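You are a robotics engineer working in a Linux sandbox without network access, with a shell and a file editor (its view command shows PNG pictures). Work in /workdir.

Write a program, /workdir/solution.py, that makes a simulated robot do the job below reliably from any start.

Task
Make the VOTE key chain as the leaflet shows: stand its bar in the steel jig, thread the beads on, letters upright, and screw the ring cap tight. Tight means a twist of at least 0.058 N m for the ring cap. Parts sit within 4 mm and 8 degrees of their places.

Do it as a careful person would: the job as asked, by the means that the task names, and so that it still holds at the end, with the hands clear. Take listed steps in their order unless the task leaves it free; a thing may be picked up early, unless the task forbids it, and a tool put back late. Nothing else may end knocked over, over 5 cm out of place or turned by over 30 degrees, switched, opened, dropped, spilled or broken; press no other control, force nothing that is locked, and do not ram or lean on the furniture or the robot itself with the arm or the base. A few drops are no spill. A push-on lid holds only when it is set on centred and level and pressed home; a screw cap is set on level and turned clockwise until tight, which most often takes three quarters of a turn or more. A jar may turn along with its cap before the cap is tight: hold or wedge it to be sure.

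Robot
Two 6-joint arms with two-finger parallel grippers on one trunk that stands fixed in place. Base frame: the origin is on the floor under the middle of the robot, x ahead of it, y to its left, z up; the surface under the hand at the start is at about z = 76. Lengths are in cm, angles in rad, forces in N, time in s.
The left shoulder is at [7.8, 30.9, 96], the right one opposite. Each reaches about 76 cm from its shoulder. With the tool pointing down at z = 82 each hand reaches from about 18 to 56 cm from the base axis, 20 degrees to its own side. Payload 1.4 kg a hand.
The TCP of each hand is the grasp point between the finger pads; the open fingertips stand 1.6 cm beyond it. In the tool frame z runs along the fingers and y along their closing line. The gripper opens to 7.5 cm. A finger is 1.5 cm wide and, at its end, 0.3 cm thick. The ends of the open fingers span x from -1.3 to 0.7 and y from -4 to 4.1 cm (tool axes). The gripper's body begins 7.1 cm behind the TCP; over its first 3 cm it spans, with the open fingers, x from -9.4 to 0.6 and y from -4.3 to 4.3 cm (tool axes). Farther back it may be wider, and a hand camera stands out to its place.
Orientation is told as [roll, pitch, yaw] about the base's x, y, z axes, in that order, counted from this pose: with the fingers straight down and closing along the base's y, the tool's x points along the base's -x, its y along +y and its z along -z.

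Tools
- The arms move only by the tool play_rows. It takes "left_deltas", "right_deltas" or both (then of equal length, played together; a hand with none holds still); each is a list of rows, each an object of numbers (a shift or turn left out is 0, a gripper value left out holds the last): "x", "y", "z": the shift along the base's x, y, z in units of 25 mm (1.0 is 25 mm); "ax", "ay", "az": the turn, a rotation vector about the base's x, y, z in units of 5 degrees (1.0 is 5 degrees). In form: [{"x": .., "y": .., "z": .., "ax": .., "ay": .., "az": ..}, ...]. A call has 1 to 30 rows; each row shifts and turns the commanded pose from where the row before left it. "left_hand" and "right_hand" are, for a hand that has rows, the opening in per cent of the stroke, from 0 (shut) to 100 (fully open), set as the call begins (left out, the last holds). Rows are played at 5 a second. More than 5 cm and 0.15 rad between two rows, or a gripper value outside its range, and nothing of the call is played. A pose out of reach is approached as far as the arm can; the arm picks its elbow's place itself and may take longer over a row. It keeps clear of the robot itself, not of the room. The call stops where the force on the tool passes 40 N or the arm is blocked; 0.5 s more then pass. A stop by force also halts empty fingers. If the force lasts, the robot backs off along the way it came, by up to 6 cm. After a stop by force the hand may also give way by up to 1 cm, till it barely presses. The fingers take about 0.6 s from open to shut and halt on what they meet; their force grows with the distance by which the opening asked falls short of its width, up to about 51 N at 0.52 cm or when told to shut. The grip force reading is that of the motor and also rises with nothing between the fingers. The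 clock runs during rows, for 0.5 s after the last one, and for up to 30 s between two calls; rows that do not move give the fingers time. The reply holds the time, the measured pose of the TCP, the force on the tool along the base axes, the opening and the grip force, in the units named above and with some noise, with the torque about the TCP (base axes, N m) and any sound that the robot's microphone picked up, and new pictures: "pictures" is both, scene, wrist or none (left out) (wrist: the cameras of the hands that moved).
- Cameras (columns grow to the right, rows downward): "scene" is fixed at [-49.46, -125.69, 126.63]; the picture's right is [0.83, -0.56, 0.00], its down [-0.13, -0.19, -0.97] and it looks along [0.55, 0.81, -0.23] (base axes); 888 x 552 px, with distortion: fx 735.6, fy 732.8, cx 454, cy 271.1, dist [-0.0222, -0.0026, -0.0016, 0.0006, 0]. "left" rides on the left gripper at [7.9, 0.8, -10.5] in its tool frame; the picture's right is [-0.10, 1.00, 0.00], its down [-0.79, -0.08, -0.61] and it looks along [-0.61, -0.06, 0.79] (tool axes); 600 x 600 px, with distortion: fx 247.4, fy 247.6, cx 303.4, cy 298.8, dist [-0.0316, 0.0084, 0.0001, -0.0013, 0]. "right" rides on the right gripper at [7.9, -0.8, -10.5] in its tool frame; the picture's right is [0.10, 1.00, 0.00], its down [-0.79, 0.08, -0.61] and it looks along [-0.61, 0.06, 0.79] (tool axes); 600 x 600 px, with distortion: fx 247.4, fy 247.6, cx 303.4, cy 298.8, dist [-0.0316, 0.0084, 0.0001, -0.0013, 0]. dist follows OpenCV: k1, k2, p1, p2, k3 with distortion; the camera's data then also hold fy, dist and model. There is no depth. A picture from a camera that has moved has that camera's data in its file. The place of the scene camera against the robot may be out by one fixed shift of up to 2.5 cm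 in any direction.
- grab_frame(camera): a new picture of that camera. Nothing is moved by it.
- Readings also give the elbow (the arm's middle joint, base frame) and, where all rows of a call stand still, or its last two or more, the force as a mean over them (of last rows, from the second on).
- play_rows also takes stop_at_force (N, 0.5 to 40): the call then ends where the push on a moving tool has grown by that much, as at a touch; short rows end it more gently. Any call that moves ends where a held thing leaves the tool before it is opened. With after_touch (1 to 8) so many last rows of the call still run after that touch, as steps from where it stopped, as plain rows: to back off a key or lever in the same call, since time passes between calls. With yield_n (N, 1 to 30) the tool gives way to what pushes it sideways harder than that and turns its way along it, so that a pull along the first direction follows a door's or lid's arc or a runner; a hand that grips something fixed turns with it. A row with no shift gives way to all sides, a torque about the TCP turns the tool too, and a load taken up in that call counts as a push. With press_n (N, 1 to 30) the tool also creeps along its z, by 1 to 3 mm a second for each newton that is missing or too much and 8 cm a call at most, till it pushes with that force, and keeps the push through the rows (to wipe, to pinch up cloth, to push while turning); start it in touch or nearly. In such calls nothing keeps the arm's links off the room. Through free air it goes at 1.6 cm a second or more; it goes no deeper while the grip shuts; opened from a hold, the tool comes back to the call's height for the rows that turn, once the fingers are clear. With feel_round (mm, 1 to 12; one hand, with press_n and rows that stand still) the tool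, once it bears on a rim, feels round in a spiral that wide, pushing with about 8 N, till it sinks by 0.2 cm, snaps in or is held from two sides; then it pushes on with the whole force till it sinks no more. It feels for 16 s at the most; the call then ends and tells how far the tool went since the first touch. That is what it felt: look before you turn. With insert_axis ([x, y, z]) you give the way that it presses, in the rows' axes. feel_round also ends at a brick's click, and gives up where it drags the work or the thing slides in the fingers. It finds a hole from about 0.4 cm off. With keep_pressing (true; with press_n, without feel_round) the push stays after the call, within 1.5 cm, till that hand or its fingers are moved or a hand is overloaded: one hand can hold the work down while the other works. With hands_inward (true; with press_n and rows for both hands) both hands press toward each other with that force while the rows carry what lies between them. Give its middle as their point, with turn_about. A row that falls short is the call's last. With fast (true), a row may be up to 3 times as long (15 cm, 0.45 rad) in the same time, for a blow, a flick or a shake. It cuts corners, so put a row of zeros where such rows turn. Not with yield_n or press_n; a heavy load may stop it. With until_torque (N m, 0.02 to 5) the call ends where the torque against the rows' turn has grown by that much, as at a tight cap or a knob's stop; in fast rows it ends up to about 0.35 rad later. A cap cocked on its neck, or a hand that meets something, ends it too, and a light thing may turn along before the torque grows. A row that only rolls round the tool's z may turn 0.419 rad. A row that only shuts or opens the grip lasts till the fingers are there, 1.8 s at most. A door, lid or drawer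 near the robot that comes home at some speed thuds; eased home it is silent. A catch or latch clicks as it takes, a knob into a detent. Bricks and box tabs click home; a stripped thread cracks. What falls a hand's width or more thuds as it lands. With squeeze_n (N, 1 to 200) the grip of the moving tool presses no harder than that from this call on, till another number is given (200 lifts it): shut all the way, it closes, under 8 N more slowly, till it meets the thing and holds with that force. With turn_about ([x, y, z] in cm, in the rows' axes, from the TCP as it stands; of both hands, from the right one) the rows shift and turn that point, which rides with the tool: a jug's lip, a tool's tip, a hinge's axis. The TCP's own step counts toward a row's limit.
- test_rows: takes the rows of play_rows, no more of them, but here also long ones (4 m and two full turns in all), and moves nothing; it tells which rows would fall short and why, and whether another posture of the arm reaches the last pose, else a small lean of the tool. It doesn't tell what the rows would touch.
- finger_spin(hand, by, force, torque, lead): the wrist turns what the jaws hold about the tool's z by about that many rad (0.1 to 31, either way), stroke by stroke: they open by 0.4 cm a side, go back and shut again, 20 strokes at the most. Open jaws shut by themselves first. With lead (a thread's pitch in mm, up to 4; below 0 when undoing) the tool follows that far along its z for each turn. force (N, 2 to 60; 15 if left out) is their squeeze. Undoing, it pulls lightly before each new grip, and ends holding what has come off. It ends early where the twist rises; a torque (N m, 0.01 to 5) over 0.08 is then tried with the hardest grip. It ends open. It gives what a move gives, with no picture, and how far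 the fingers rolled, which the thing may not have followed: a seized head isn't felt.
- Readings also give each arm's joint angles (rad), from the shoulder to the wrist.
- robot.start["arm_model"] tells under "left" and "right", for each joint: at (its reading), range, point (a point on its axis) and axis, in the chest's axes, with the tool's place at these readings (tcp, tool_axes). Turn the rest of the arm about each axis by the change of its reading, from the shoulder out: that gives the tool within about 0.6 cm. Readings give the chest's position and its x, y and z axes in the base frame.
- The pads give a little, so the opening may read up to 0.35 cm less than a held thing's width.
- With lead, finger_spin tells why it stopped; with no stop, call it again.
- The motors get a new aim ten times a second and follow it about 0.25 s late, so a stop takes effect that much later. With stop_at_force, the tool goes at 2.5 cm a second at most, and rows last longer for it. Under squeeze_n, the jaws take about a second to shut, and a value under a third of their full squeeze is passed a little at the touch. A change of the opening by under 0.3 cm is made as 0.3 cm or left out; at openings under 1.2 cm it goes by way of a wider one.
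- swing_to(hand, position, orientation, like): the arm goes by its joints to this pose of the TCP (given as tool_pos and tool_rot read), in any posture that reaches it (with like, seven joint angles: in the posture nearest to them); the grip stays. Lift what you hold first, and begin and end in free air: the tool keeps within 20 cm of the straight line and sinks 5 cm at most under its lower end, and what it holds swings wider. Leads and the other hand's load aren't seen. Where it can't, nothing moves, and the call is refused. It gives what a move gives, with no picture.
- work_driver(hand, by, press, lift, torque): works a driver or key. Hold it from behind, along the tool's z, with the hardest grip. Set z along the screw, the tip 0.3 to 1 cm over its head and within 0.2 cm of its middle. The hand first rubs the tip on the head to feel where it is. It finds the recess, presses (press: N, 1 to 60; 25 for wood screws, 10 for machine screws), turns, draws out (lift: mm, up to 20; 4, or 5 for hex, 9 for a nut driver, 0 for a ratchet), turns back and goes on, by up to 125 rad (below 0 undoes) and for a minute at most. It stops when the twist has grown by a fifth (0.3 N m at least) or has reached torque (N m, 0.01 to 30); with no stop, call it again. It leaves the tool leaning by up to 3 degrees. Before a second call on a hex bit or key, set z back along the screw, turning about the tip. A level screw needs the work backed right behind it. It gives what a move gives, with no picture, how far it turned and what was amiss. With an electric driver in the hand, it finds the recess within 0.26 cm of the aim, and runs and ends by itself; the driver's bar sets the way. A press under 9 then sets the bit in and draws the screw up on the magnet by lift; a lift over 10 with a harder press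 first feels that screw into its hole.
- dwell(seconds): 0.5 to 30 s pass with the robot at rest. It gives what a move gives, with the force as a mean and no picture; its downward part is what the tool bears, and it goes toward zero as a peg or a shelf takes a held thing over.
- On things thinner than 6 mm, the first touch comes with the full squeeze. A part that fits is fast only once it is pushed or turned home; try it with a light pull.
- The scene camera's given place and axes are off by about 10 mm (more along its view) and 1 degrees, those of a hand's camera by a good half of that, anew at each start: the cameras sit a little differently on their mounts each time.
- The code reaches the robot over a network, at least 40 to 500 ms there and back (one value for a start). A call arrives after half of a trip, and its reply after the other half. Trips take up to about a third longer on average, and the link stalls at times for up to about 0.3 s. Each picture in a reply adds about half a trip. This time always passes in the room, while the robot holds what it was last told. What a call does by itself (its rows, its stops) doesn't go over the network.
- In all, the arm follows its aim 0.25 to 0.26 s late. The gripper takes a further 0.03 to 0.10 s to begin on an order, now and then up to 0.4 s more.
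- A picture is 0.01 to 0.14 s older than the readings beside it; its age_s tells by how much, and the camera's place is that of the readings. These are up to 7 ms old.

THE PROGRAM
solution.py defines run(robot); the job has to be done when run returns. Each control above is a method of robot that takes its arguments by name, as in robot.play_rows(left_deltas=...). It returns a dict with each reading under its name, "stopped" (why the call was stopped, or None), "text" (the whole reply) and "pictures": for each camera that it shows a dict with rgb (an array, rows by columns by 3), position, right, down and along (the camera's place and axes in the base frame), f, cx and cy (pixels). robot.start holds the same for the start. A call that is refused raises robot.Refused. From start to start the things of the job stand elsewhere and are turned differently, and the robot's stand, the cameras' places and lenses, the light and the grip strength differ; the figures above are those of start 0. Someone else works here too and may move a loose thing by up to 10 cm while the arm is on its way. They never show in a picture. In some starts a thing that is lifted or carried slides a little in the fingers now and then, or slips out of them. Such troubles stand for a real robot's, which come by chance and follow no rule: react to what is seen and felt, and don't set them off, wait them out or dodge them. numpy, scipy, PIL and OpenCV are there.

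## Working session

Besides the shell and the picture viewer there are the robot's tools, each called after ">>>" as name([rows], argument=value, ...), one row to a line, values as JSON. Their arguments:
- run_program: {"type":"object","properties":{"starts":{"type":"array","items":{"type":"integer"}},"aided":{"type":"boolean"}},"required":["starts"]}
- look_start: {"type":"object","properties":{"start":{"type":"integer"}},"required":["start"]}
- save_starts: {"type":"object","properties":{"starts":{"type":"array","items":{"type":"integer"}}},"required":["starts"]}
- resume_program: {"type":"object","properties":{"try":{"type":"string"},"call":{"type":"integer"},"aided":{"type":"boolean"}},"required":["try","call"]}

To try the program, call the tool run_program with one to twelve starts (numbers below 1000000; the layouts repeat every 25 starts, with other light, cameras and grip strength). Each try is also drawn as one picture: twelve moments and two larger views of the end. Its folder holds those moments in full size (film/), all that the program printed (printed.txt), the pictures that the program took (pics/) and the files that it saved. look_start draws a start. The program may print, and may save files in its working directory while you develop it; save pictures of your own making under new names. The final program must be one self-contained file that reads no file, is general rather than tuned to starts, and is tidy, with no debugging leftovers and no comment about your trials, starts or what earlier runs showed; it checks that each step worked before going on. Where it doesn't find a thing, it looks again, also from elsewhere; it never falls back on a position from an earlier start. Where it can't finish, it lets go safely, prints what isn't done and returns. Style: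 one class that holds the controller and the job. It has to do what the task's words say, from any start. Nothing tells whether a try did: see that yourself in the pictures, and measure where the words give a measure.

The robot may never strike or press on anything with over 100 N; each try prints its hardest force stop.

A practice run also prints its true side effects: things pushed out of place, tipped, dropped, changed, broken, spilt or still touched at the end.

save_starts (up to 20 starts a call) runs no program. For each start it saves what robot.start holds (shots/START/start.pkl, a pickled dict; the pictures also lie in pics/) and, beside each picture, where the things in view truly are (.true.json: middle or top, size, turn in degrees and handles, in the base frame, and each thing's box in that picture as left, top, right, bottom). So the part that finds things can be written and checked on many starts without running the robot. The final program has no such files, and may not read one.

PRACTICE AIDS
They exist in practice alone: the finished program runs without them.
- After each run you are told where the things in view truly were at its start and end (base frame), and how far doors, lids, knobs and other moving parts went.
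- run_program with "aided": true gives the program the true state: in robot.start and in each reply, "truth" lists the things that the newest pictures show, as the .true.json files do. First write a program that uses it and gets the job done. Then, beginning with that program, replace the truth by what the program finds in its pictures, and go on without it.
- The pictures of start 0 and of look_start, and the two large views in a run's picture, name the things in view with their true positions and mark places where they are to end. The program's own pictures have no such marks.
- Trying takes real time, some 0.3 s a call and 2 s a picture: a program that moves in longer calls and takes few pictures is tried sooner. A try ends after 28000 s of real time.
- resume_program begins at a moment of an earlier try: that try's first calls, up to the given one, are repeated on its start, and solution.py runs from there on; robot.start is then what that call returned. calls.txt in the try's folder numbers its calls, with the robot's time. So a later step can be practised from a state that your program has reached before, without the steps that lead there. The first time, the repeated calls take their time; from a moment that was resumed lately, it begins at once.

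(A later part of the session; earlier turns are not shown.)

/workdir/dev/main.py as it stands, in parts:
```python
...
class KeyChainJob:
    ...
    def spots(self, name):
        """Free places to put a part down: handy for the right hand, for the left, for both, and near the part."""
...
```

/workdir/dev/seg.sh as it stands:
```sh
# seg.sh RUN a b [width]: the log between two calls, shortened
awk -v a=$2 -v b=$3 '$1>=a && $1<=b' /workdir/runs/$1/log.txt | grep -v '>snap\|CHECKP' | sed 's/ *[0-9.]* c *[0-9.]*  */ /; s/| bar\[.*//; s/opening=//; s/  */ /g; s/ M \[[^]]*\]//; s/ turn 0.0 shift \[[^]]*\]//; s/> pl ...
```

>>> run_program(starts=[28,31,35,37,41,46], aided=true)

```text
start 28: the program ran to its end; ended at 1407 s after 675 calls; force stops 0; side effects: none; picture: runs/035_start28/film.png
truly, at the start (base frame, cm): beading jig middle [45.4, -5.5, 77.1], turned 37.0 degrees; key chain bar middle [48.6, 6.2, 83.2], turned -90.0 degrees; round bead middle [53.4, 21.2, 76.8], turned -164.0 degrees; gold e bead middle [39.6, 25.3, 76.8], turned -43.0 degrees; red t bead middle [43.4, 25.8, 77.6], turned -85.0 degrees; silver o bead middle [48.6, 25.8, 77.6], turned -76.0 degrees; blue v bead middle [43.5, 8.8, 77.6], turned 104.0 degrees; round bead middle [45.0, 20.1, 77.5], turned -60.0 degrees; ring cap middle [39.6, 15.5, 76.5], turned -173.0 degrees; bead board middle [46.0, 16.0, 77.0], turned -90.0 degrees; key chain leaflet middle [61.0, 5.0, 90.5], turned -90.0 degrees
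truly, at the end (base frame, cm): beading jig middle [45.4, -5.5, 77.1], turned 37.0 degrees; key chain bar middle [47.1, -10.3, 77.8], turned -180.0 degrees; round bead middle [53.4, 21.2, 76.8], turned -164.0 degrees; silver o bead middle [48.6, 25.7, 77.6], turned -76.0 degrees; blue v bead middle [43.5, 8.7, 77.6], turned 104.0 degrees; round bead middle [45.0, 20.0, 77.5], turned -60.0 degrees; ring cap middle [39.6, 15.5, 76.5], turned -173.0 degrees; silver key clip middle [45.5, -66.1, 76.2], turned -90.0 degrees; bead board middle [46.1, 15.9, 77.0], turned -90.0 degrees; brass key clip middle [44.5, -70.6, 76.2], turned -90.0 degrees; stir stick middle [48.4, 68.2, 76.1], turned -94.0 degrees; stir stick middle [51.6, 69.0, 76.1], turned -89.0 degrees; stir stick middle [54.8, 68.2, 76.1], turned -92.0 degrees; art brush middle [64.5, -54.0, 76.5], turned -88.0 degrees; stir stick middle [58.0, 69.0, 76.1], turned -87.0 degrees; key ring middle [41.4, -79.5, 76.6], turned 10.0 degrees
truly, parts that move: kitchen scale tare button slides from 0 (shut) to 2 (open) mm: -0 at the start, -0 to -0 on the way, -0 at the end; letter mould left edge turns from 0 (shut) to 80 (open) degrees: 0 at the start, 0 to 0 on the way, 0 at the end; charm mould right edge turns from 0 (shut) to 80 (open) degrees: -0 at the start, -0 to -0 on the way, -0 at the end; charm mould left edge turns from 0 (shut) to 80 (open) degrees: 0 at the start, 0 to 0 on the way, 0 at the end; silver key clip gate turns from 0 (shut) to 30 (open) degrees: -0 at the start, -0 to -0 on the way, -0 at the end
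DROP bar [48.39, 6.25, 84.72]
Trouble: a move was cut short: the held thing left the tool.
Trouble: the bar is not to be seen in its place.
Trouble: attempt to get argmin of an empty sequence.
Trouble: attempt to get argmin of an empty sequence.
Trouble: attempt to get argmin of an empty sequence.
Trouble: attempt to get argmin of an empty sequence.
mounted 0 tight False
calls 673 t 1407 cpu 408

start 31: the program ran to its end; ended at 2110 s after 917 calls; force stops 0; side effects: none; picture: runs/035_start31/film.png
truly, at the start (base frame, cm): beading jig middle [38.9, -29.1, 77.1], turned -101.0 degrees; key chain bar middle [43.6, -13.8, 83.2], turned -90.0 degrees; round bead middle [43.4, -4.7, 77.5], turned -79.0 degrees; gold e bead middle [48.0, -7.9, 76.8], turned 0.0 degrees; red t bead middle [38.4, 5.8, 77.6], turned -85.0 degrees; silver o bead middle [34.6, -6.3, 76.8], turned -128.0 degrees; blue v bead middle [34.2, -1.1, 76.8], turned -110.0 degrees; round bead middle [46.0, -18.0, 76.7], turned -47.0 degrees; ring cap middle [45.4, 0.3, 77.2], turned 54.0 degrees; key chain leaflet middle [56.0, -15.0, 90.5], turned -90.0 degrees; bead board middle [41.0, -4.0, 77.0], turned -90.0 degrees; kitchen scale tare button middle [60.9, 16.5, 77.9], slid to -0.0 (shut 0.0, open 0.2); charm mould left edge middle [69.5, -21.8, 76.2], turned to 0.0 degrees (shut 0.0, open 80.0); charm mould middle [69.5, -28.0, 76.4], turned -90.0 degrees
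truly, at the end (base frame, cm): beading jig middle [38.9, -29.1, 77.1], turned -101.0 degrees; key chain bar middle [38.9, -29.1, 83.2], turned -101.0 degrees; round bead middle [38.9, -29.1, 79.9], turned -96.0 degrees; gold e bead middle [38.9, -29.1, 82.8], turned -101.0 degrees; red t bead middle [38.4, 5.8, 77.6], turned -85.0 degrees; silver o bead middle [34.6, -6.3, 76.8], turned -128.0 degrees; blue v bead middle [34.2, -1.1, 76.8], turned -110.0 degrees; round bead middle [38.9, -29.1, 81.3], turned -117.0 degrees; ring cap middle [45.4, 0.3, 77.2], turned 54.0 degrees; stir stick middle [43.4, 48.2, 76.1], turned -94.0 degrees; stir stick middle [46.6, 49.0, 76.1], turned -89.0 degrees; stir stick middle [49.8, 48.2, 76.1], turned -92.0 degrees; stir stick middle [53.0, 49.0, 76.1], turned -87.0 degrees; mixing cup middle [65.0, 40.0, 80.3], turned -90.0 degrees; key chain leaflet middle [56.9, -15.1, 90.5], turned -88.0 degrees; green silicone cup middle [64.0, 55.0, 78.8], turned -90.0 degrees
truly, parts that move: kitchen scale tare button slides from 0 (shut) to 2 (open) mm: -0 at the start, -0 to -0 on the way, -0 at the end; charm mould left edge turns from 0 (shut) to 80 (open) degrees: 0 at the start, 0 to 0 on the way, 0 at the end; charm mould right edge turns from 0 (shut) to 80 (open) degrees: -0 at the start, -0 to -0 on the way, 0 at the end; letter mould left edge turns from 0 (shut) to 80 (open) degrees: 0 at the start, 0 to 0 on the way, 0 at the end; letter mould right edge turns from 0 (shut) to 80 (open) degrees: 0 at the start, 0 to 0 on the way, 0 at the end
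DROP first round [38.78, -29.56, 93.32]
Trouble: a move was cut short: the held thing left the tool.
Trouble: the E is not to be seen in its place.
Trouble: no way to take the E.
Trouble: no way to take the E.
Trouble: a move was cut short: out of reach.
Trouble: no way to take the E.
mounted 2 tight False
calls 915 t 2110 cpu 642

start 35: the program ran to its end; ended at 1914 s after 865 calls; force stops 0; side effects: kc bead e on the floor; picture: runs/035_start35/film.png
truly, at the start (base frame, cm): beading jig middle [46.9, -15.1, 77.1], turned 139.0 degrees; key chain bar middle [48.6, 1.2, 83.2], turned -90.0 degrees; round bead middle [43.5, 6.8, 77.5], turned 67.0 degrees; gold e bead middle [50.1, 11.6, 77.6], turned 168.0 degrees; red t bead middle [39.2, 14.1, 76.8], turned 26.0 degrees; silver o bead middle [46.4, 25.0, 76.8], turned 84.0 degrees; blue v bead middle [58.9, 25.8, 76.8], turned 152.0 degrees; round bead middle [43.0, 10.5, 77.5], turned -102.0 degrees; ring cap middle [44.2, -2.4, 76.7], turned 99.0 degrees; bead board middle [46.0, 11.0, 77.0], turned -90.0 degrees; stir stick middle [48.4, 63.2, 76.1], turned -94.0 degrees; key chain leaflet middle [61.0, 0.0, 90.5], turned -90.0 degrees; stir stick middle [51.6, 64.0, 76.1], turned -89.0 degrees; stir stick middle [54.8, 63.2, 76.1], turned -92.0 degrees; stir stick middle [58.0, 64.0, 76.1], turned -87.0 degrees
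truly, at the end (base frame, cm): beading jig middle [46.9, -15.1, 77.1], turned 139.0 degrees; key chain bar middle [46.9, -15.1, 83.2], turned -131.0 degrees; round bead middle [43.5, 6.8, 77.5], turned 67.0 degrees; gold e bead middle [-25.8, -43.5, 0.9], turned -71.0 degrees; red t bead middle [39.2, 14.1, 76.8], turned 26.0 degrees; silver o bead middle [46.4, 25.0, 76.8], turned 84.0 degrees; round bead middle [46.9, -15.1, 79.9], turned -34.0 degrees; ring cap middle [44.2, -2.4, 76.7], turned 99.0 degrees; stir stick middle [48.4, 63.2, 76.1], turned -94.0 degrees; stir stick middle [51.6, 64.0, 76.1], turned -89.0 degrees; stir stick middle [54.8, 63.2, 76.1], turned -92.0 degrees; silver key clip middle [45.5, -71.1, 76.2], turned -90.0 degrees; bead board middle [46.0, 11.0, 77.0], turned -90.0 degrees; stir stick middle [58.0, 64.0, 76.1], turned -87.0 degrees; brass key clip middle [44.5, -75.6, 76.2], turned -90.0 degrees; art brush middle [64.5, -59.0, 76.5], turned -88.0 degrees
truly, parts that move: kitchen scale tare button slides from 0 (shut) to 2 (open) mm: -0 at the start, -0 to -0 on the way, -0 at the end; charm mould right edge turns from 0 (shut) to 80 (open) degrees: -0 at the start, -0 to -0 on the way, -0 at the end; letter mould left edge turns from 0 (shut) to 80 (open) degrees: 0 at the start, 0 to 0 on the way, 0 at the end; charm mould left edge turns from 0 (shut) to 80 (open) degrees: 0 at the start, 0 to 0 on the way, 0 at the end; letter mould right edge turns from 0 (shut) to 80 (open) degrees: 0 at the start, 0 to 0 on the way, 0 at the end
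DROP E [46.47, -15.85, 92.54]
Trouble: a move was cut short: the held thing left the tool.
Trouble: no way to take the E.
Trouble: no way to take the E.
Trouble: no way to take the E.
Trouble: no way to take the E.
Trouble: no way to take the E.
mounted 2 tight False
calls 863 t 1914 cpu 618

start 37: the program ran to its end; ended at 1096 s after 483 calls; force stops 0; side effects: kc bar is still touched; picture: runs/035_start37/film.png
truly, at the start (base frame, cm): beading jig middle [45.2, -28.7, 77.1], turned 100.0 degrees; key chain bar middle [48.6, -13.8, 83.2], turned -90.0 degrees; round bead middle [47.9, -6.0, 77.5], turned -104.0 degrees; gold e bead middle [39.2, -15.8, 76.8], turned -62.0 degrees; red t bead middle [40.8, 9.8, 76.8], turned -148.0 degrees; silver o bead middle [49.4, 8.3, 77.6], turned 157.0 degrees; blue v bead middle [43.4, -0.6, 77.6], turned -96.0 degrees; round bead middle [39.5, -7.8, 76.7], turned -179.0 degrees; ring cap middle [45.3, -12.2, 77.3], turned -62.0 degrees; stir stick middle [48.4, 48.2, 76.1], turned -94.0 degrees; stir stick middle [51.6, 49.0, 76.1], turned -89.0 degrees; stir stick middle [54.8, 48.2, 76.1], turned -92.0 degrees; key chain leaflet middle [60.6, -15.5, 90.5], turned -90.0 degrees; bead board middle [46.0, -4.0, 77.0], turned -90.0 degrees; stir stick middle [58.0, 49.0, 76.1], turned -87.0 degrees; mixing cup middle [70.0, 40.0, 80.3], turned -90.0 degrees
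truly, at the end (base frame, cm): beading jig middle [45.2, -28.7, 77.1], turned 100.0 degrees; key chain bar middle [45.0, -28.1, 91.5], turned -163.0 degrees; round bead middle [47.9, -6.0, 77.5], turned -104.0 degrees; gold e bead middle [39.2, -15.8, 76.8], turned -62.0 degrees; red t bead middle [40.8, 9.8, 76.8], turned -148.0 degrees; blue v bead middle [43.4, -0.6, 77.6], turned -96.0 degrees; round bead middle [39.5, -7.8, 76.7], turned -179.0 degrees; ring cap middle [45.3, -12.2, 77.3], turned -62.0 degrees; key chain leaflet middle [60.6, -15.5, 90.5], turned -90.0 degrees; stir stick middle [48.4, 48.2, 76.1], turned -94.0 degrees; bead board middle [46.0, -4.0, 77.0], turned -90.0 degrees; stir stick middle [51.6, 49.0, 76.1], turned -89.0 degrees; stir stick middle [54.8, 48.2, 76.1], turned -92.0 degrees; stir stick middle [58.0, 49.0, 76.1], turned -87.0 degrees; coaster mould middle [70.0, -53.5, 76.8], turned -90.0 degrees; mixing cup middle [70.0, 40.0, 80.3], turned -90.0 degrees
truly, parts that move: kitchen scale tare button slides from 0 (shut) to 2 (open) mm: -0 at the start, -0 to -0 on the way, -0 at the end; letter mould left edge turns from 0 (shut) to 80 (open) degrees: 0 at the start, 0 to 0 on the way, 0 at the end; charm mould left edge turns from 0 (shut) to 80 (open) degrees: 0 at the start, 0 to 0 on the way, 0 at the end; letter mould right edge turns from 0 (shut) to 80 (open) degrees: 0 at the start, 0 to 0 on the way, 0 at the end; charm mould right edge turns from 0 (shut) to 80 (open) degrees: -0 at the start, -0 to -0 on the way, -0 at the end
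DROP bar [48.71, -14.02, 84.44]
Trouble: a move was cut short: the held thing left the tool.
Trouble: the bar won't go into place.
Trouble: attempt to get argmin of an empty sequence.
Trouble: attempt to get argmin of an empty sequence.
Trouble: attempt to get argmin of an empty sequence.
Trouble: attempt to get argmin of an empty sequence.
Trouble: attempt to get argmin of an empty sequence.
Trouble: attempt to get argmin of an empty sequence.
Trouble: attempt to get argmin of an empty sequence.
mounted 0 tight False
calls 481 t 1095 cpu 308

start 41: the program ran to its end; ended at 1427 s after 625 calls; force stops 0; side effects: none; picture: runs/035_start41/film.png
truly, at the start (base frame, cm): beading jig middle [45.9, -17.9, 77.1], turned -61.0 degrees; key chain bar middle [48.6, -3.8, 83.2], turned -90.0 degrees; round bead middle [40.9, 19.5, 76.7], turned -114.0 degrees; gold e bead middle [40.4, -7.6, 76.8], turned -157.0 degrees; red t bead middle [43.4, 15.8, 77.6], turned -85.0 degrees; silver o bead middle [47.6, 12.8, 77.6], turned 36.0 degrees; blue v bead middle [40.2, 6.2, 77.3], turned 58.0 degrees; round bead middle [41.1, 1.2, 77.5], turned -50.0 degrees; ring cap middle [50.8, 1.5, 77.0], turned -57.0 degrees; bead board middle [46.0, 6.0, 77.0], turned -90.0 degrees; key chain leaflet middle [61.0, -5.0, 90.5], turned -90.0 degrees; kitchen scale tare button middle [65.9, 26.5, 77.9], slid to -0.0 (shut 0.0, open 0.2)
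truly, at the end (base frame, cm): beading jig middle [45.9, -17.9, 77.1], turned -61.0 degrees; key chain bar middle [45.9, -17.9, 83.2], turned -63.0 degrees; round bead middle [45.8, -17.9, 88.1], turned -176.0 degrees; gold e bead middle [45.9, -17.9, 81.4], turned -151.0 degrees; red t bead middle [45.8, -17.9, 83.1], turned -62.0 degrees; silver o bead middle [45.8, -17.9, 84.8], turned 28.0 degrees; blue v bead middle [45.8, -17.9, 86.5], turned 28.0 degrees; round bead middle [45.8, -17.9, 79.9], turned -79.0 degrees; ring cap middle [45.9, -17.9, 90.9], turned -61.0 degrees; stir stick middle [48.4, 58.2, 76.1], turned -94.0 degrees; stir stick middle [51.6, 59.0, 76.1], turned -89.0 degrees; stir stick middle [54.8, 58.2, 76.1], turned -92.0 degrees; stir stick middle [58.0, 59.0, 76.1], turned -87.0 degrees; silver key clip middle [45.5, -76.1, 76.2], turned -90.0 degrees; coaster mould middle [70.0, -43.5, 76.8], turned -90.0 degrees; bead board middle [46.1, 6.1, 77.0], turned -90.0 degrees
truly, parts that move: kitchen scale tare button slides from 0 (shut) to 2 (open) mm: -0 at the start, -0 to -0 on the way, -0 at the end; charm mould right edge turns from 0 (shut) to 80 (open) degrees: -0 at the start, -0 to -0 on the way, -0 at the end; letter mould left edge turns from 0 (shut) to 80 (open) degrees: 0 at the start, 0 to 0 on the way, 0 at the end; letter mould right edge turns from 0 (shut) to 80 (open) degrees: 0 at the start, 0 to 0 on the way, 0 at the end; charm mould left edge turns from 0 (shut) to 80 (open) degrees: 0 at the start, 0 to 0 on the way, 0 at the end
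Trouble: the T won't go into place.
DROP O [44.22, 8.16, 80.28]
Trouble: a move was cut short: the held thing left the tool.
mounted 8 tight True
calls 623 t 1426 cpu 285

start 46: the program ran to its end; ended at 2358 s after 1140 calls; force stops 0; side effects: none; picture: runs/035_start46/film.png
truly, at the start (base frame, cm): beading jig middle [52.5, -25.0, 77.1], turned -90.0 degrees; key chain bar middle [53.6, -13.8, 83.2], turned -90.0 degrees; round bead middle [54.5, -8.9, 77.5], turned 150.0 degrees; gold e bead middle [44.6, -5.2, 76.8], turned -69.0 degrees; red t bead middle [49.0, 9.2, 77.3], turned 128.0 degrees; silver o bead middle [55.7, 3.0, 77.6], turned -30.0 degrees; blue v bead middle [55.3, 10.8, 76.8], turned -108.0 degrees; round bead middle [50.4, -6.5, 77.5], turned 95.0 degrees; ring cap middle [51.5, 4.5, 77.3], turned -94.0 degrees; bead board middle [51.0, -4.0, 77.0], turned -90.0 degrees; key chain leaflet middle [65.3, -12.8, 90.5], turned -90.0 degrees; stir stick middle [53.4, 48.2, 76.1], turned -94.0 degrees; stir stick middle [56.6, 49.0, 76.1], turned -89.0 degrees; stir stick middle [59.8, 48.2, 76.1], turned -92.0 degrees; stir stick middle [63.0, 49.0, 76.1], turned -87.0 degrees
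truly, at the end (base frame, cm): beading jig middle [52.5, -25.0, 77.1], turned -90.0 degrees; key chain bar middle [52.5, -25.0, 83.2], turned -91.0 degrees; round bead middle [52.5, -25.0, 79.9], turned -148.0 degrees; gold e bead middle [52.5, -25.0, 81.4], turned -87.0 degrees; red t bead middle [52.4, -25.0, 83.1], turned 7.0 degrees; silver o bead middle [52.5, -25.0, 84.8], turned 4.0 degrees; blue v bead middle [52.5, -25.0, 86.5], turned -177.0 degrees; round bead middle [52.5, -25.0, 88.1], turned 122.0 degrees; ring cap middle [52.5, -25.0, 90.9], turned 118.0 degrees; key chain leaflet middle [65.3, -12.8, 90.5], turned -90.0 degrees
truly, parts that move: kitchen scale tare button slides from 0 (shut) to 2 (open) mm: -0 at the start, -0 to -0 on the way, -0 at the end; charm mould right edge turns from 0 (shut) to 80 (open) degrees: -0 at the start, -0 to -0 on the way, -0 at the end; letter mould left edge turns from 0 (shut) to 80 (open) degrees: 0 at the start, 0 to 0 on the way, 0 at the end; charm mould left edge turns from 0 (shut) to 80 (open) degrees: 0 at the start, 0 to 0 on the way, 0 at the end; letter mould right edge turns from 0 (shut) to 80 (open) degrees: 0 at the start, 0 to 0 on the way, 0 at the end
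Trouble: the T won't go into place.
Trouble: the T won't go into place.
DROP V [55.48, 11.0, 82.13]
Trouble: a move was cut short: the held thing left the tool.
DROP cap [53.79, 3.13, 80.66]
Trouble: a move was cut short: the held thing left the tool.
Trouble: the cap is not to be seen in its place.
mounted 8 tight True
calls 1136 t 2358 cpu 550
```

```bash
cd /workdir
for s in 41 46; do grep -a '!!' runs/035_start$s/log.txt | cut -c1-150; done; n=$(grep -a "!!" runs/035_start41/log.txt | head -1 | awk '{print $1}'); bash dev/seg.sh 035_start41 $((n-62)) $n 150 | grep -v -E "see_load|sight_load" | head -90
```

```text
 200  448.8 c134.4    !! RuntimeError("the T won't go into place") @ thread>feed
 298  679.3 c179.2        !! DROP O [44.22, 8.16, 80.28]
 299  683.8 c179.2    !! RuntimeError('a move was cut short: the held thing left the tool') @ thread>fetch>pick>slide>move
 213  409.9 c117.3    !! RuntimeError("the T won't go into place") @ thread>feed
 317  635.8 c183.2    !! RuntimeError("the T won't go into place") @ thread>feed
 489 1010.1 c263.0        !! DROP V [55.48, 11.0, 82.13]
 490 1014.8 c263.0    !! RuntimeError('a move was cut short: the held thing left the tool') @ thread>fetch>put_down>travel>try_travel>move
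 648 1359.9 c346.5        !! DROP cap [53.79, 3.13, 80.66]
 649 1363.9 c346.5    !! RuntimeError('a move was cut short: the held thing left the tool') @ set_cap>fetch>pick>slide>move
 784 1646.0 c425.2    !! RuntimeError('the cap is not to be seen in its place') @ set_cap>leave
 138 r 1 {'squeeze_n': 35.0, 'right_hand': 0.0} p [39.58 -7.22 78.41] tr [ 0 0 -2] F [-0.5 -0.6 1. ] w 1.64 32.9 
 139 r 7 p [39.56 -7.27 81.25] tr [0 1 1] F [ 0.1 0.4 -2.2] w 1.64 32.7 
 140 fit ov47 cube_model('E',) r s=0.45 rda [-0.31 0.16 -0. ]
 140 truth E[40.4 -7.7 79.6] y-157.0 t0 err[-0. -0.1 1.3] dyaw-0 tilt0 
 140 = fetch (right,[[ 44.82 -18.23 81.7 ] z[ 0. -0. 1.]])
 140 feed right [[ 44.82 -18.23 90.45] z[ 0. -0. 1.]] [[ 44.82 -18.23 81.7 ] z[ 0. -0. 1.]] {} 1.10 0.60 0.14
 141 r 10 p [ 45.29 -18.06 94.02] tr [0 0 0] F [-0.7 -0.1 -2. ] w 1.64 33.0 
 141 post_observer right [ 44.82 -18.23 90.6 ] ([[ 44.28 -18.53 91.5 ] z[ 0.52 0.32 -0.79]],[[ 44.28 -18.53 93.5 ] z[ 0.52 0.32 -0.79]],[[ 44.28 -18.5
 142 l 20 p [46.26 -8.45 99.5 ] tr [ 2 -2 0] F [-5.1 2.5 -1.5] w 7.5 0.1 
 143 r 4 p [ 45.26 -18.15 93.05] tr [ 0 1 -3] F [-0.9 1.3 1.2] w 1.64 32.9 
 144 fit ov48 cube_model('E',) r s=0.46 rda [-0. 0.32 -0. ]
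 144 truth E[ 45.8 -18. 91.5] y-148.0 t0 err[ 0.9 -0.6 0.6] dyaw-1 tilt1 
 145 fit ov49 stack_model([], 7.8000 l s=0.70 rda [-0.57 0.43 -0.03]
 145 fit ov50 stack_model([], 7.8000 r s=0.52 rda [ 0.62 -1.35 0.18]
 145 fit ov51 past_finger(functools. l s=0.59 rda [-0.76 -1.73 0.65]
 145 truth E[ 45.8 -18. 91.5] y-148.0 t0 err[ 0.9 -1.3 2.2] dyaw-1 tilt1 
 146 r 4 p [ 45.26 -18.04 92.68] tr [ 0 1 -2] F [-0.9 0.4 2. ] w 1.64 32.6 
 147 fit ov52 cube_model('E',) r s=0.47 rda [-0.16 -0.16 0. ]
 147 truth E[ 45.8 -18. 91.1] y-148.0 t0 err[ 0.9 -0.3 2.3] dyaw-1 tilt1 
 148 fit ov53 stack_model([], 7.8000 l s=0.73 rda [-0.57 0.37 -0.03]
 148 fit ov54 stack_model([], 7.8000 r s=0.41 rda [ 1.12 -0.99 0.14]
 148 fit ov55 past_finger(functools. l s=0.56 rda [-1.62 -2.69 1.35]
 148 truth E[ 45.8 -18. 91.1] y-148.0 t0 err[ 1. -1.6 3.7] dyaw-1 tilt1 
 149 r 5 p [ 45.24 -17.89 92.53] tr [ 0 1 -3] F [-1.6 -0.7 1.5] w 1.64 32.6 
 150 fit ov56 cube_model('E',) r s=0.45 rda [ 0.06 -0.32 0. ]
 150 truth E[ 45.8 -18. 91. ] y-148.0 t0 err[ 0.8 -0.1 2.9] dyaw-0 tilt0 
 151 fit ov57 stack_model([], 7.8000 l s=0.77 rda [-0.75 0.25 -0.02]
 151 fit ov58 stack_model([], 7.8000 r s=0.46 rda [ 0.5 2.48 -0.33]
 151 fit ov59 past_finger(functools. l s=0.52 rda [-0.92 0.14 0.77]
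 151 truth E[ 45.8 -18. 90.9] y-148.0 t0 err[ 1.1 -0.6 1.2] dyaw-0 tilt0 
 152 r 11 p [ 45.2 -17.85 90.86] tr [ 0 1 -3] F [-2.9 -0.8 0.9] w 1.64 32.5 
 153 r 20 {'stop_at_force': 20.0} p [ 45.22 -17.77 83.28] tr [ 0 1 -3] F [-2. 0.5 1.6] w 1.64 32.6 
 153 leave right True
 153 let_go right [[ 44.82 -18.23 81.45] z[0. 0. 1.]]
 154 r 1 {'right_hand': 34.67} p [ 45.23 -17.81 83.18] tr [ 0 1 -2] F [ 1.3 -0.3 1.4] w 2.64 0.0 
 154 withdraw right
 155 r 9 p [ 41.84 -19.97 83.01] tr [ 0 1 -1] F [2.9 0.8 0.1] w 2.64 0.0 
 157 check_seated E ({hand=right},{hand=left})
 157 TRUTH jig[ 45.9 -17.9 77.1] y-61.0 t0 err[ 0.1 -0.9 0. ] dyaw1 tilt0 
 157 square_up E
 157 park right
 158 r 10 p [ 31.12 -41.72 97.05] tr [ 1 -1 0] F [-0.2 -0.5 -1.1] w 2.64 0.1 
 159 l 10 p [ 45.95 -22.31 89.87] tr [0 2 1] F [ 2.4 -2.5 0.5] w 7.5 0.0 
 160 park left
 161 l 29 p [31.47 42.63 97.47] tr [-4 -2 0] F [2.2 0.6 0. ] w 7.5 0.0 
 162 r 16 p [ 50.07 -14.2 87.03] tr [ 1 3 -1] F [-3.3 -1.4 0.1] w 2.64 0.0 
 164 r 20 p [ 45.41 -21.4 88.1 ] tr [-1 -2 -2] F [-0.7 -0.7 2.6] w 2.64 0.1 
 165 fit ov60 cube_model('E',) l s=0.47 rda [-0.49 0.33 -0. ]
 165 fit ov61 cube_model('E',) r s=0.49 rda [ 1.16 0.49 -0. ]
 165 fit ov62 cube_model('E',) r s=0.49 rda [1.33 1.33 0. ]
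 165 TRUTH jig[ 45.9 -17.9 77.1] y-61.0 t0 err[ 0.1 -0.9 0. ] dyaw1 tilt0 
 165 thread T
 165 fetch T list12 92.45
 165 plan T list12 92.45 set
 165 = plan {key=(right,(letters,30)) grasp={key=(letters,30) 2.90 cost=0.00} to=[[ 44.82 -18.23 83.4 ] z[-0. -0. 1.]] final=True}
 165 pick T right {key=(letters,30) 2.90 cost=0.00}
 165 take_hold T right {key=(letters,30) 2.90 cost=0.00} 4.50 35.00
 166 r 28 {'right_hand': 38.67} p [42.16 16.58 83.78] tr [ 1 0 -2] F [0.5 0. 1.8] w 2.94 0.1 
 166 close_in T right [[41.49 15.55 78.45] z[ 0.71 0.05 -0.71]]
 166 confirm T right 0.70
 167 fit ov63 cube_model('T',) r s=0.55 rda [-1.31 0.3 -0. ]
 167 truth T[43.4 15.8 77.6] y-85.0 t0 err[ 0.2 0.5 -0.3] dyaw-1 tilt0 
 168 r 4 p [42.22 16.55 81.22] tr [ 1 -1 -1] F [0.8 0.7 2.6] w 2.94 0.0 
 168 confirm T right
 169 fit ov64 cube_model('T',) r s=0.57 rda [-0.22 0.52 -0. ]
 169 truth T[43.4 15.8 77.6] y-85.0 t0 err[ 0.2 0.5 -0.3] dyaw-1 tilt0 
 170 r 7 p [42.34 16.52 79.23] tr [ 1 -1 -2] F [-0.6 0.1 0.7] w 2.94 0.1 
 170 confirm T right 0.25
 171 fit ov65 cube_model('T',) r s=0.63 rda [-0.37 -0.31 0. ]
 171 truth T[43.4 15.8 77.6] y-85.0 t0 err[ 0.2 0.5 -0.3] dyaw-1 tilt0 
 171 = close_in True
 172 r 1 {'squeeze_n': 5.0, 'right_hand': 0.0} p [42.42 16.49 79.15] tr [ 0 -1 -1] F [-0.3 -1.1 0.7] w 1.71 6.4 
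 173 r 1 {'squeeze_n': 35.0, 'right_hand': 0.0} p [42.43 16.47 79.14] tr [ 0 -1 -1] F [0.4 0.8 1.2] w 1.64 32.6 
 174 r 6 p [42.57 16.32 81.65] tr [-1 0 4] F [ 0. -0.4 -1.7] w 1.64 32.8 
 175 fit ov66 cube_model('T',) r s=0.53 rda [-0.26 0.35 -0. ]
 175 truth T[43.5 15.6 80. ] y-85.0 t0 err[0.5 1.4 1.1] dyaw-1 tilt0 
 175 = fetch (right,[[ 44.82 -18.23 83.4 ] z[-0. -0. 1.]])
 175 feed right [[ 44.82 -18.23 90.45] z[-0. -0. 1.]] [[ 44.82 -18.23 83.4 ] z[-0. -0. 1.]] {} 1.10 0.60 0.14
 176 r 14 p [ 45.02 -18.37 93.97] tr [2 0 0] F [3.8 1.4 1. ] w 1.64 32.8 
 176 post_observer right [ 44.82 -18.23 90.6 ] ([[ 44.25 -18.55 91.3 ] z[ 0.6 0.37 -0.71]],[[ 44.25 -18.55 93.3 ] z[ 0.6 0.37 -0.71]],[[ 44.25 -18.55 
 177 l 20 p [46.44 -8.65 99.62] tr [ 0 0 -1] F [-5.2 2.2 -1.2] w 7.5 0.1 
 178 r 5 p [ 45.11 -18.16 92.81] tr [ 1 0 -2] F [ 0.3 -0.3 1. ] w 1.64 32.7 
 179 fit ov67 cube_model('T',) r s=0.60 rda [-0.46 -0. -0. ]
 179 truth T[ 45.8 -18.1 91.3] y-58.0 t0 err[0.4 0.5 0.7] dyaw-0 tilt0 
 180 fit ov68 stack_model([], 7.8000 l s=0.70 rda [-0.93 0.39 -0.03]
 180 fit ov69 stack_model([], 7.8000 r s=0.66 rda [ 2.12 -0.86 0.15]
 180 fit ov70 past_finger(functools. l s=0.61 rda [-0.8 -1.36 0.7 ]
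 180 truth T[ 45.8 -18.1 91.3] y-58.0 t0 err[ 1. -1.6 1.9] dyaw-0 tilt0 
 181 r 5 p [ 45.05 -17.75 92.49] tr [ 1 -1 -2] F [ 0. -0.3 2.5] w 1.64 32.2 
 182 fit ov71 cube_model('T',) r s=0.62 rda [-0.05 -0. -0. ]
```

```bash
cd /workdir; bash dev/seg.sh 035_start41 182 200 130 | grep -v -E "see_load|sight_load|cube_model" | awk '!(/truth/ && prev==$1-1){print} /truth/{prev=$1}' | head -60; echo; bash dev/seg.sh 035_start46 180 213 130 | grep -v -E "see_load|sight_load|cube_model" | head -70
```

```text
 182 truth T[ 45.8 -17.7 91. ] y-58.0 t0 err[ 0.5 -1.6 1.6] dyaw0 tilt0 
 183 fit ov72 stack_model([], 7.8000 l s=0.79 rda [-0.93 0.19 -0.01]
 183 fit ov73 stack_model([], 7.8000 r s=0.61 rda [ 1.5 0.87 -0.12]
 183 fit ov74 past_finger(functools. l s=0.62 rda [-1.66 -0.67 1.49]
 184 r 10 p [ 46.13 -17.53 91.82] tr [ -9 -2 -13] F [-1.6 -1.3 7. ] w 1.64 32.3 
 185 r 12 p [ 45.09 -17.75 92.57] tr [ 1 0 -2] F [1. 0.4 1.6] w 1.64 32.4 
 186 truth T[ 45.8 -17.6 91. ] y-58.0 t0 err[ 1. -4.7 1.7] dyaw0 tilt0 
 187 fit ov76 stack_model([], 7.8000 l s=0.74 rda [-0.93 0.37 -0.02]
 187 fit ov77 stack_model([], 7.8000 r s=0.60 rda [-1.12 -0.62 0.08]
 187 fit ov78 past_finger(functools. l s=0.61 rda [-1.63 -1.2 1.53]
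 188 r 10 p [ 46.3 -17.48 91.81] tr [-10 -3 -13] F [-2.7 -1.3 6.7] w 1.64 32.4 
 189 r 12 p [ 44.85 -17.85 92.52] tr [ 2 -1 -2] F [0.4 0.6 2. ] w 1.64 32.5 
 190 truth T[ 45.6 -17.7 90.9] y-58.0 t0 err[-0.2 -3.4 2.6] dyaw-0 tilt0 
 191 fit ov80 stack_model([], 7.8000 l s=0.81 rda [-0.93 0.25 -0.01]
 191 fit ov81 stack_model([], 7.8000 r s=0.57 rda [ 0.12 -0.61 0.09]
 191 fit ov82 past_finger(functools. l s=0.64 rda [-1.52 -2. 1.43]
 192 r 5 p [ 45.01 -18.04 92.38] tr [ 0 0 -2] F [0.5 1.4 1.8] w 1.64 32.7 
 193 truth T[ 45.7 -17.8 90.8] y-58.0 t0 err[ 0.6 -4.1 2.9] dyaw-0 tilt0 
 194 fit ov84 stack_model([], 7.8000 l s=0.79 rda [-0.93 0. 0.01]
 194 fit ov85 stack_model([], 7.8000 r s=0.62 rda [-1. 0.37 -0.06]
 194 fit ov86 past_finger(functools. l s=0.61 rda [-1.24 -0.84 1.16]
 195 r 10 p [ 46. -17.87 91.76] tr [-10 -3 -13] F [-0.4 1.3 6.7] w 1.64 32.2 
 196 r 12 p [ 45.33 -17.72 92.53] tr [ 2 -1 -2] F [ 0.4 -0.3 1.5] w 1.64 32.1 
 197 truth T[ 46.1 -17.7 91. ] y-58.0 t0 err[-0.6 -0.9 2.1] dyaw-0 tilt0 
 198 fit ov88 stack_model([], 7.8000 l s=0.75 rda [-0.75 0.31 -0.02]
 198 fit ov89 stack_model([], 7.8000 r s=0.63 rda [0.38 0. 0. ]
 198 fit ov90 past_finger(functools. l s=0.61 rda [-0.67 -0.73 0.61]
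 199 r 10 p [ 46.47 -17.53 91.83] tr [-10 -3 -14] F [-1.1 -0.4 7.5] w 1.64 32.0 
 200 r 7 p [ 45.27 -17.92 93.55] tr [ 0 -1 0] F [ 0.1 1.1 -2.1] w 1.64 32.9 
 200 !! RuntimeError("the T won't go into place") @ thread>feed
 200 recover
 200 survey
 200 scan

 180 truth T[ 51.9 -25.3 91.1] y1.0 t90 err[4.6 1.3 2.2] dyaw1 tilt0 
 181 fit ov64 stack_model([], 7.8000 l s=0.62 rda [-0. -0.26 0.02]
 181 fit ov65 stack_model([], 7.8000 r s=0.65 rda [ 1.88 0.88 -0.11]
 181 fit ov66 past_finger(functools. l s=0.32 rda [-0. 0.75 -0. ]
 181 truth T[ 51.9 -25.3 91.1] y1.0 t90 err[ 4.7 -0.7 1.5] dyaw1 tilt0 
 182 r 5 p [ 51.58 -24.77 93.37] tr [ 2 -1 -3] F [-0.6 -1.2 2.3] w 1.65 31.8 
 183 truth T[ 51.9 -24.9 91.1] y2.0 t90 err[ 4.8 -0.4 0.9] dyaw-0 tilt0 
 184 fit ov68 stack_model([], 7.8000 l s=0.61 rda [-0.18 -1.11 0.11]
 184 fit ov69 stack_model([], 7.8000 r s=0.55 rda [-0.24 0.24 -0.04]
 184 fit ov70 past_finger(functools. l s=0.39 rda [-4.82 1.83 -0.22]
 184 truth T[ 51.9 -24.9 91.1] y2.0 t90 err[ 0.9 -0.4 1.2] dyaw-0 tilt0 
 185 r 5 p [ 52.14 -24.86 93.3 ] tr [ 1 -1 -3] F [-0.5 0.2 1.1] w 1.65 31.6 
 186 truth T[ 52.4 -24.8 91. ] y2.0 t90 err[ 1.4 -2.5 1.3] dyaw-0 tilt0 
 187 fit ov72 stack_model([], 7.8000 l s=0.57 rda [-0. -0.13 0.01]
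 187 fit ov73 stack_model([], 7.8000 r s=0.66 rda [-1.74 -1. 0.13]
 187 fit ov74 past_finger(functools. l s=0.30 rda [-0.14 0.77 -0.01]
 187 truth T[ 52.4 -24.8 91. ] y2.0 t90 err[ 1.5 -0.6 2.1] dyaw-0 tilt0 
 188 r 4 p [ 52.18 -25.05 93.32] tr [ 0 -1 -3] F [-0.9 1.1 1.9] w 1.65 31.9 
 189 truth T[ 52.4 -24.9 91. ] y1.0 t90 err[ 1.9 -1.1 2.4] dyaw1 tilt0 
 190 fit ov76 stack_model([], 7.8000 l s=0.59 rda [ 0. 0.81 -0.08]
 190 fit ov77 stack_model([], 7.8000 r s=0.57 rda [-0.12 -0.5 0.07]
 190 fit ov78 past_finger(functools. l s=0.27 rda [-0.16 -0.56 -0.01]
 190 truth T[ 52.4 -24.9 91. ] y1.0 t90 err[ 2. -0.9 2.9] dyaw1 tilt0 
 191 r 11 p [ 53.04 -25.14 92.63] tr [ -9 -1 -16] F [-1. -0.1 6.7] w 1.65 32.1 
 192 r 12 p [ 52.01 -25.08 93.12] tr [ 1 -1 -3] F [-0.2 -0.5 1.6] w 1.65 32.5 
 193 truth T[ 52.3 -25.1 90.8] y1.0 t90 err[1.3 0.6 3.3] dyaw1 tilt0 
 194 fit ov80 stack_model([], 7.8000 l s=0.62 rda [-0.57 0.39 -0.03]
 194 fit ov81 stack_model([], 7.8000 r s=0.66 rda [ 1.62 0.76 -0.09]
 194 fit ov82 past_finger(functools. l s=0.36 rda [-3.28 -0.39 -0.26]
 194 truth T[ 52.3 -25.1 90.8] y1.0 t90 err[ 2.4 -1. 2.5] dyaw1 tilt0 
 195 r 5 p [ 51.97 -25.03 93.32] tr [ 1 0 -4] F [-1.6 -0.6 1.3] w 1.65 31.9 
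 196 truth T[ 52.2 -25.1 91. ] y1.0 t90 err[ 3. -0.4 2.1] dyaw1 tilt0 
 197 fit ov84 stack_model([], 7.8000 l s=0.63 rda [-0.57 -0.56 0.06]
 197 fit ov85 stack_model([], 7.8000 r s=0.62 rda [ 0.5 0.24 -0.03]
 197 fit ov86 past_finger(functools. l s=0.36 rda [-3.56 0.58 -0.24]
 197 truth T[ 52.2 -25.1 91. ] y1.0 t90 err[ 2.8 -1. 2. ] dyaw1 tilt0 
 198 r 10 p [ 52.87 -24.9 92.66] tr [ -8 -1 -15] F [-0.8 -0.2 6.1] w 1.65 31.8 
 199 r 12 p [ 51.67 -25.01 93.29] tr [ 1 0 -4] F [-1.2 -0.2 2.4] w 1.65 32.3 
 200 truth T[ 51.9 -25.1 91. ] y1.0 t90 err[ 2.8 -0.8 1.8] dyaw1 tilt0 
 201 fit ov88 stack_model([], 7.8000 l s=0.63 rda [-0.57 -0.5 0.05]
 201 fit ov89 stack_model([], 7.8000 r s=0.60 rda [-0. 0.38 -0.06]
 201 fit ov90 past_finger(functools. l s=0.41 rda [-5.13 1.16 -0.27]
 201 truth T[ 51.9 -25.1 91. ] y1.0 t90 err[ 1.5 -0.9 1.6] dyaw1 tilt0 
 202 r 5 p [ 51.77 -24.98 93.38] tr [ 1 0 -5] F [ 0.6 -1. 1.9] w 1.65 32.0 
 203 truth T[ 52. -25.1 91.1] y2.0 t90 err[ 1.5 -0.3 1.2] dyaw-0 tilt0 
 204 fit ov92 stack_model([], 7.8000 l s=0.64 rda [-0.39 1.74 -0.16]
 204 fit ov93 stack_model([], 7.8000 r s=0.59 rda [ 0.26 -0.28 0.04]
 204 fit ov94 past_finger(functools. l s=0.32 rda [ 0.27 -0.64 0.02]
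 204 truth T[ 52. -25.1 91.1] y2.0 t90 err[ 5.9 -0.3 0.9] dyaw-0 tilt0 
 205 r 5 p [ 51.3 -24.9 93.24] tr [ 2 0 -4] F [-0.3 -0.3 1.8] w 1.65 31.8 
 206 truth T[ 51.6 -25. 90.9] y2.0 t90 err[ 5.2 -0.7 1.7] dyaw-0 tilt0 
 207 fit ov96 stack_model([], 7.8000 l s=0.58 rda [-0.75 -0.06 0.01]
 207 fit ov97 stack_model([], 7.8000 r s=0.61 rda [ 0. -0.61 0.09]
 207 fit ov98 past_finger(functools. l s=0.34 rda [0.41 0.25 0.01]
 207 truth T[ 51.6 -25. 90.9] y2.0 t90 err[ 5.4 -0.7 2.3] dyaw-0 tilt0 
 208 r 10 p [ 52.18 -24.82 92.41] tr [ -7 -1 -13] F [-1. -0.6 5.2] w 1.65 32.1 
 209 r 12 p [ 51.93 -24.9 93.22] tr [ 2 0 -3] F [-1. -0.3 2.2] w 1.65 32.4 
 210 truth T[ 52.2 -24.9 90.9] y2.0 t90 err[ 5.6 -1.6 1.6] dyaw-0 tilt0 
 211 fit ov100 stack_model([], 7.8000 l s=0.61 rda [-0.75 -0.74 0.08]
 211 fit ov101 stack_model([], 7.8000 r s=0.66 rda [-0.76 0.37 -0.07]
 211 fit ov102 past_finger(functools. l s=0.29 rda [0.27 1.44 0.02]
 211 truth T[ 52.2 -24.9 90.9] y2.0 t90 err[ 5.4 -0.9 1.2] dyaw-0 tilt0 
 212 r 10 p [ 52.91 -24.96 92.66] tr [ -8 0 -15] F [-1.1 -0.3 5.6] w 1.65 32.0 
 213 r 7 p [ 51.88 -25. 94.42] tr [-1 0 -1] F [-0.1 -0.6 -2.5] w 1.65 31.9 
 213 !! RuntimeError("the T won't go into place") @ thread>feed
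 213 recover
 213 survey
 213 scan
```

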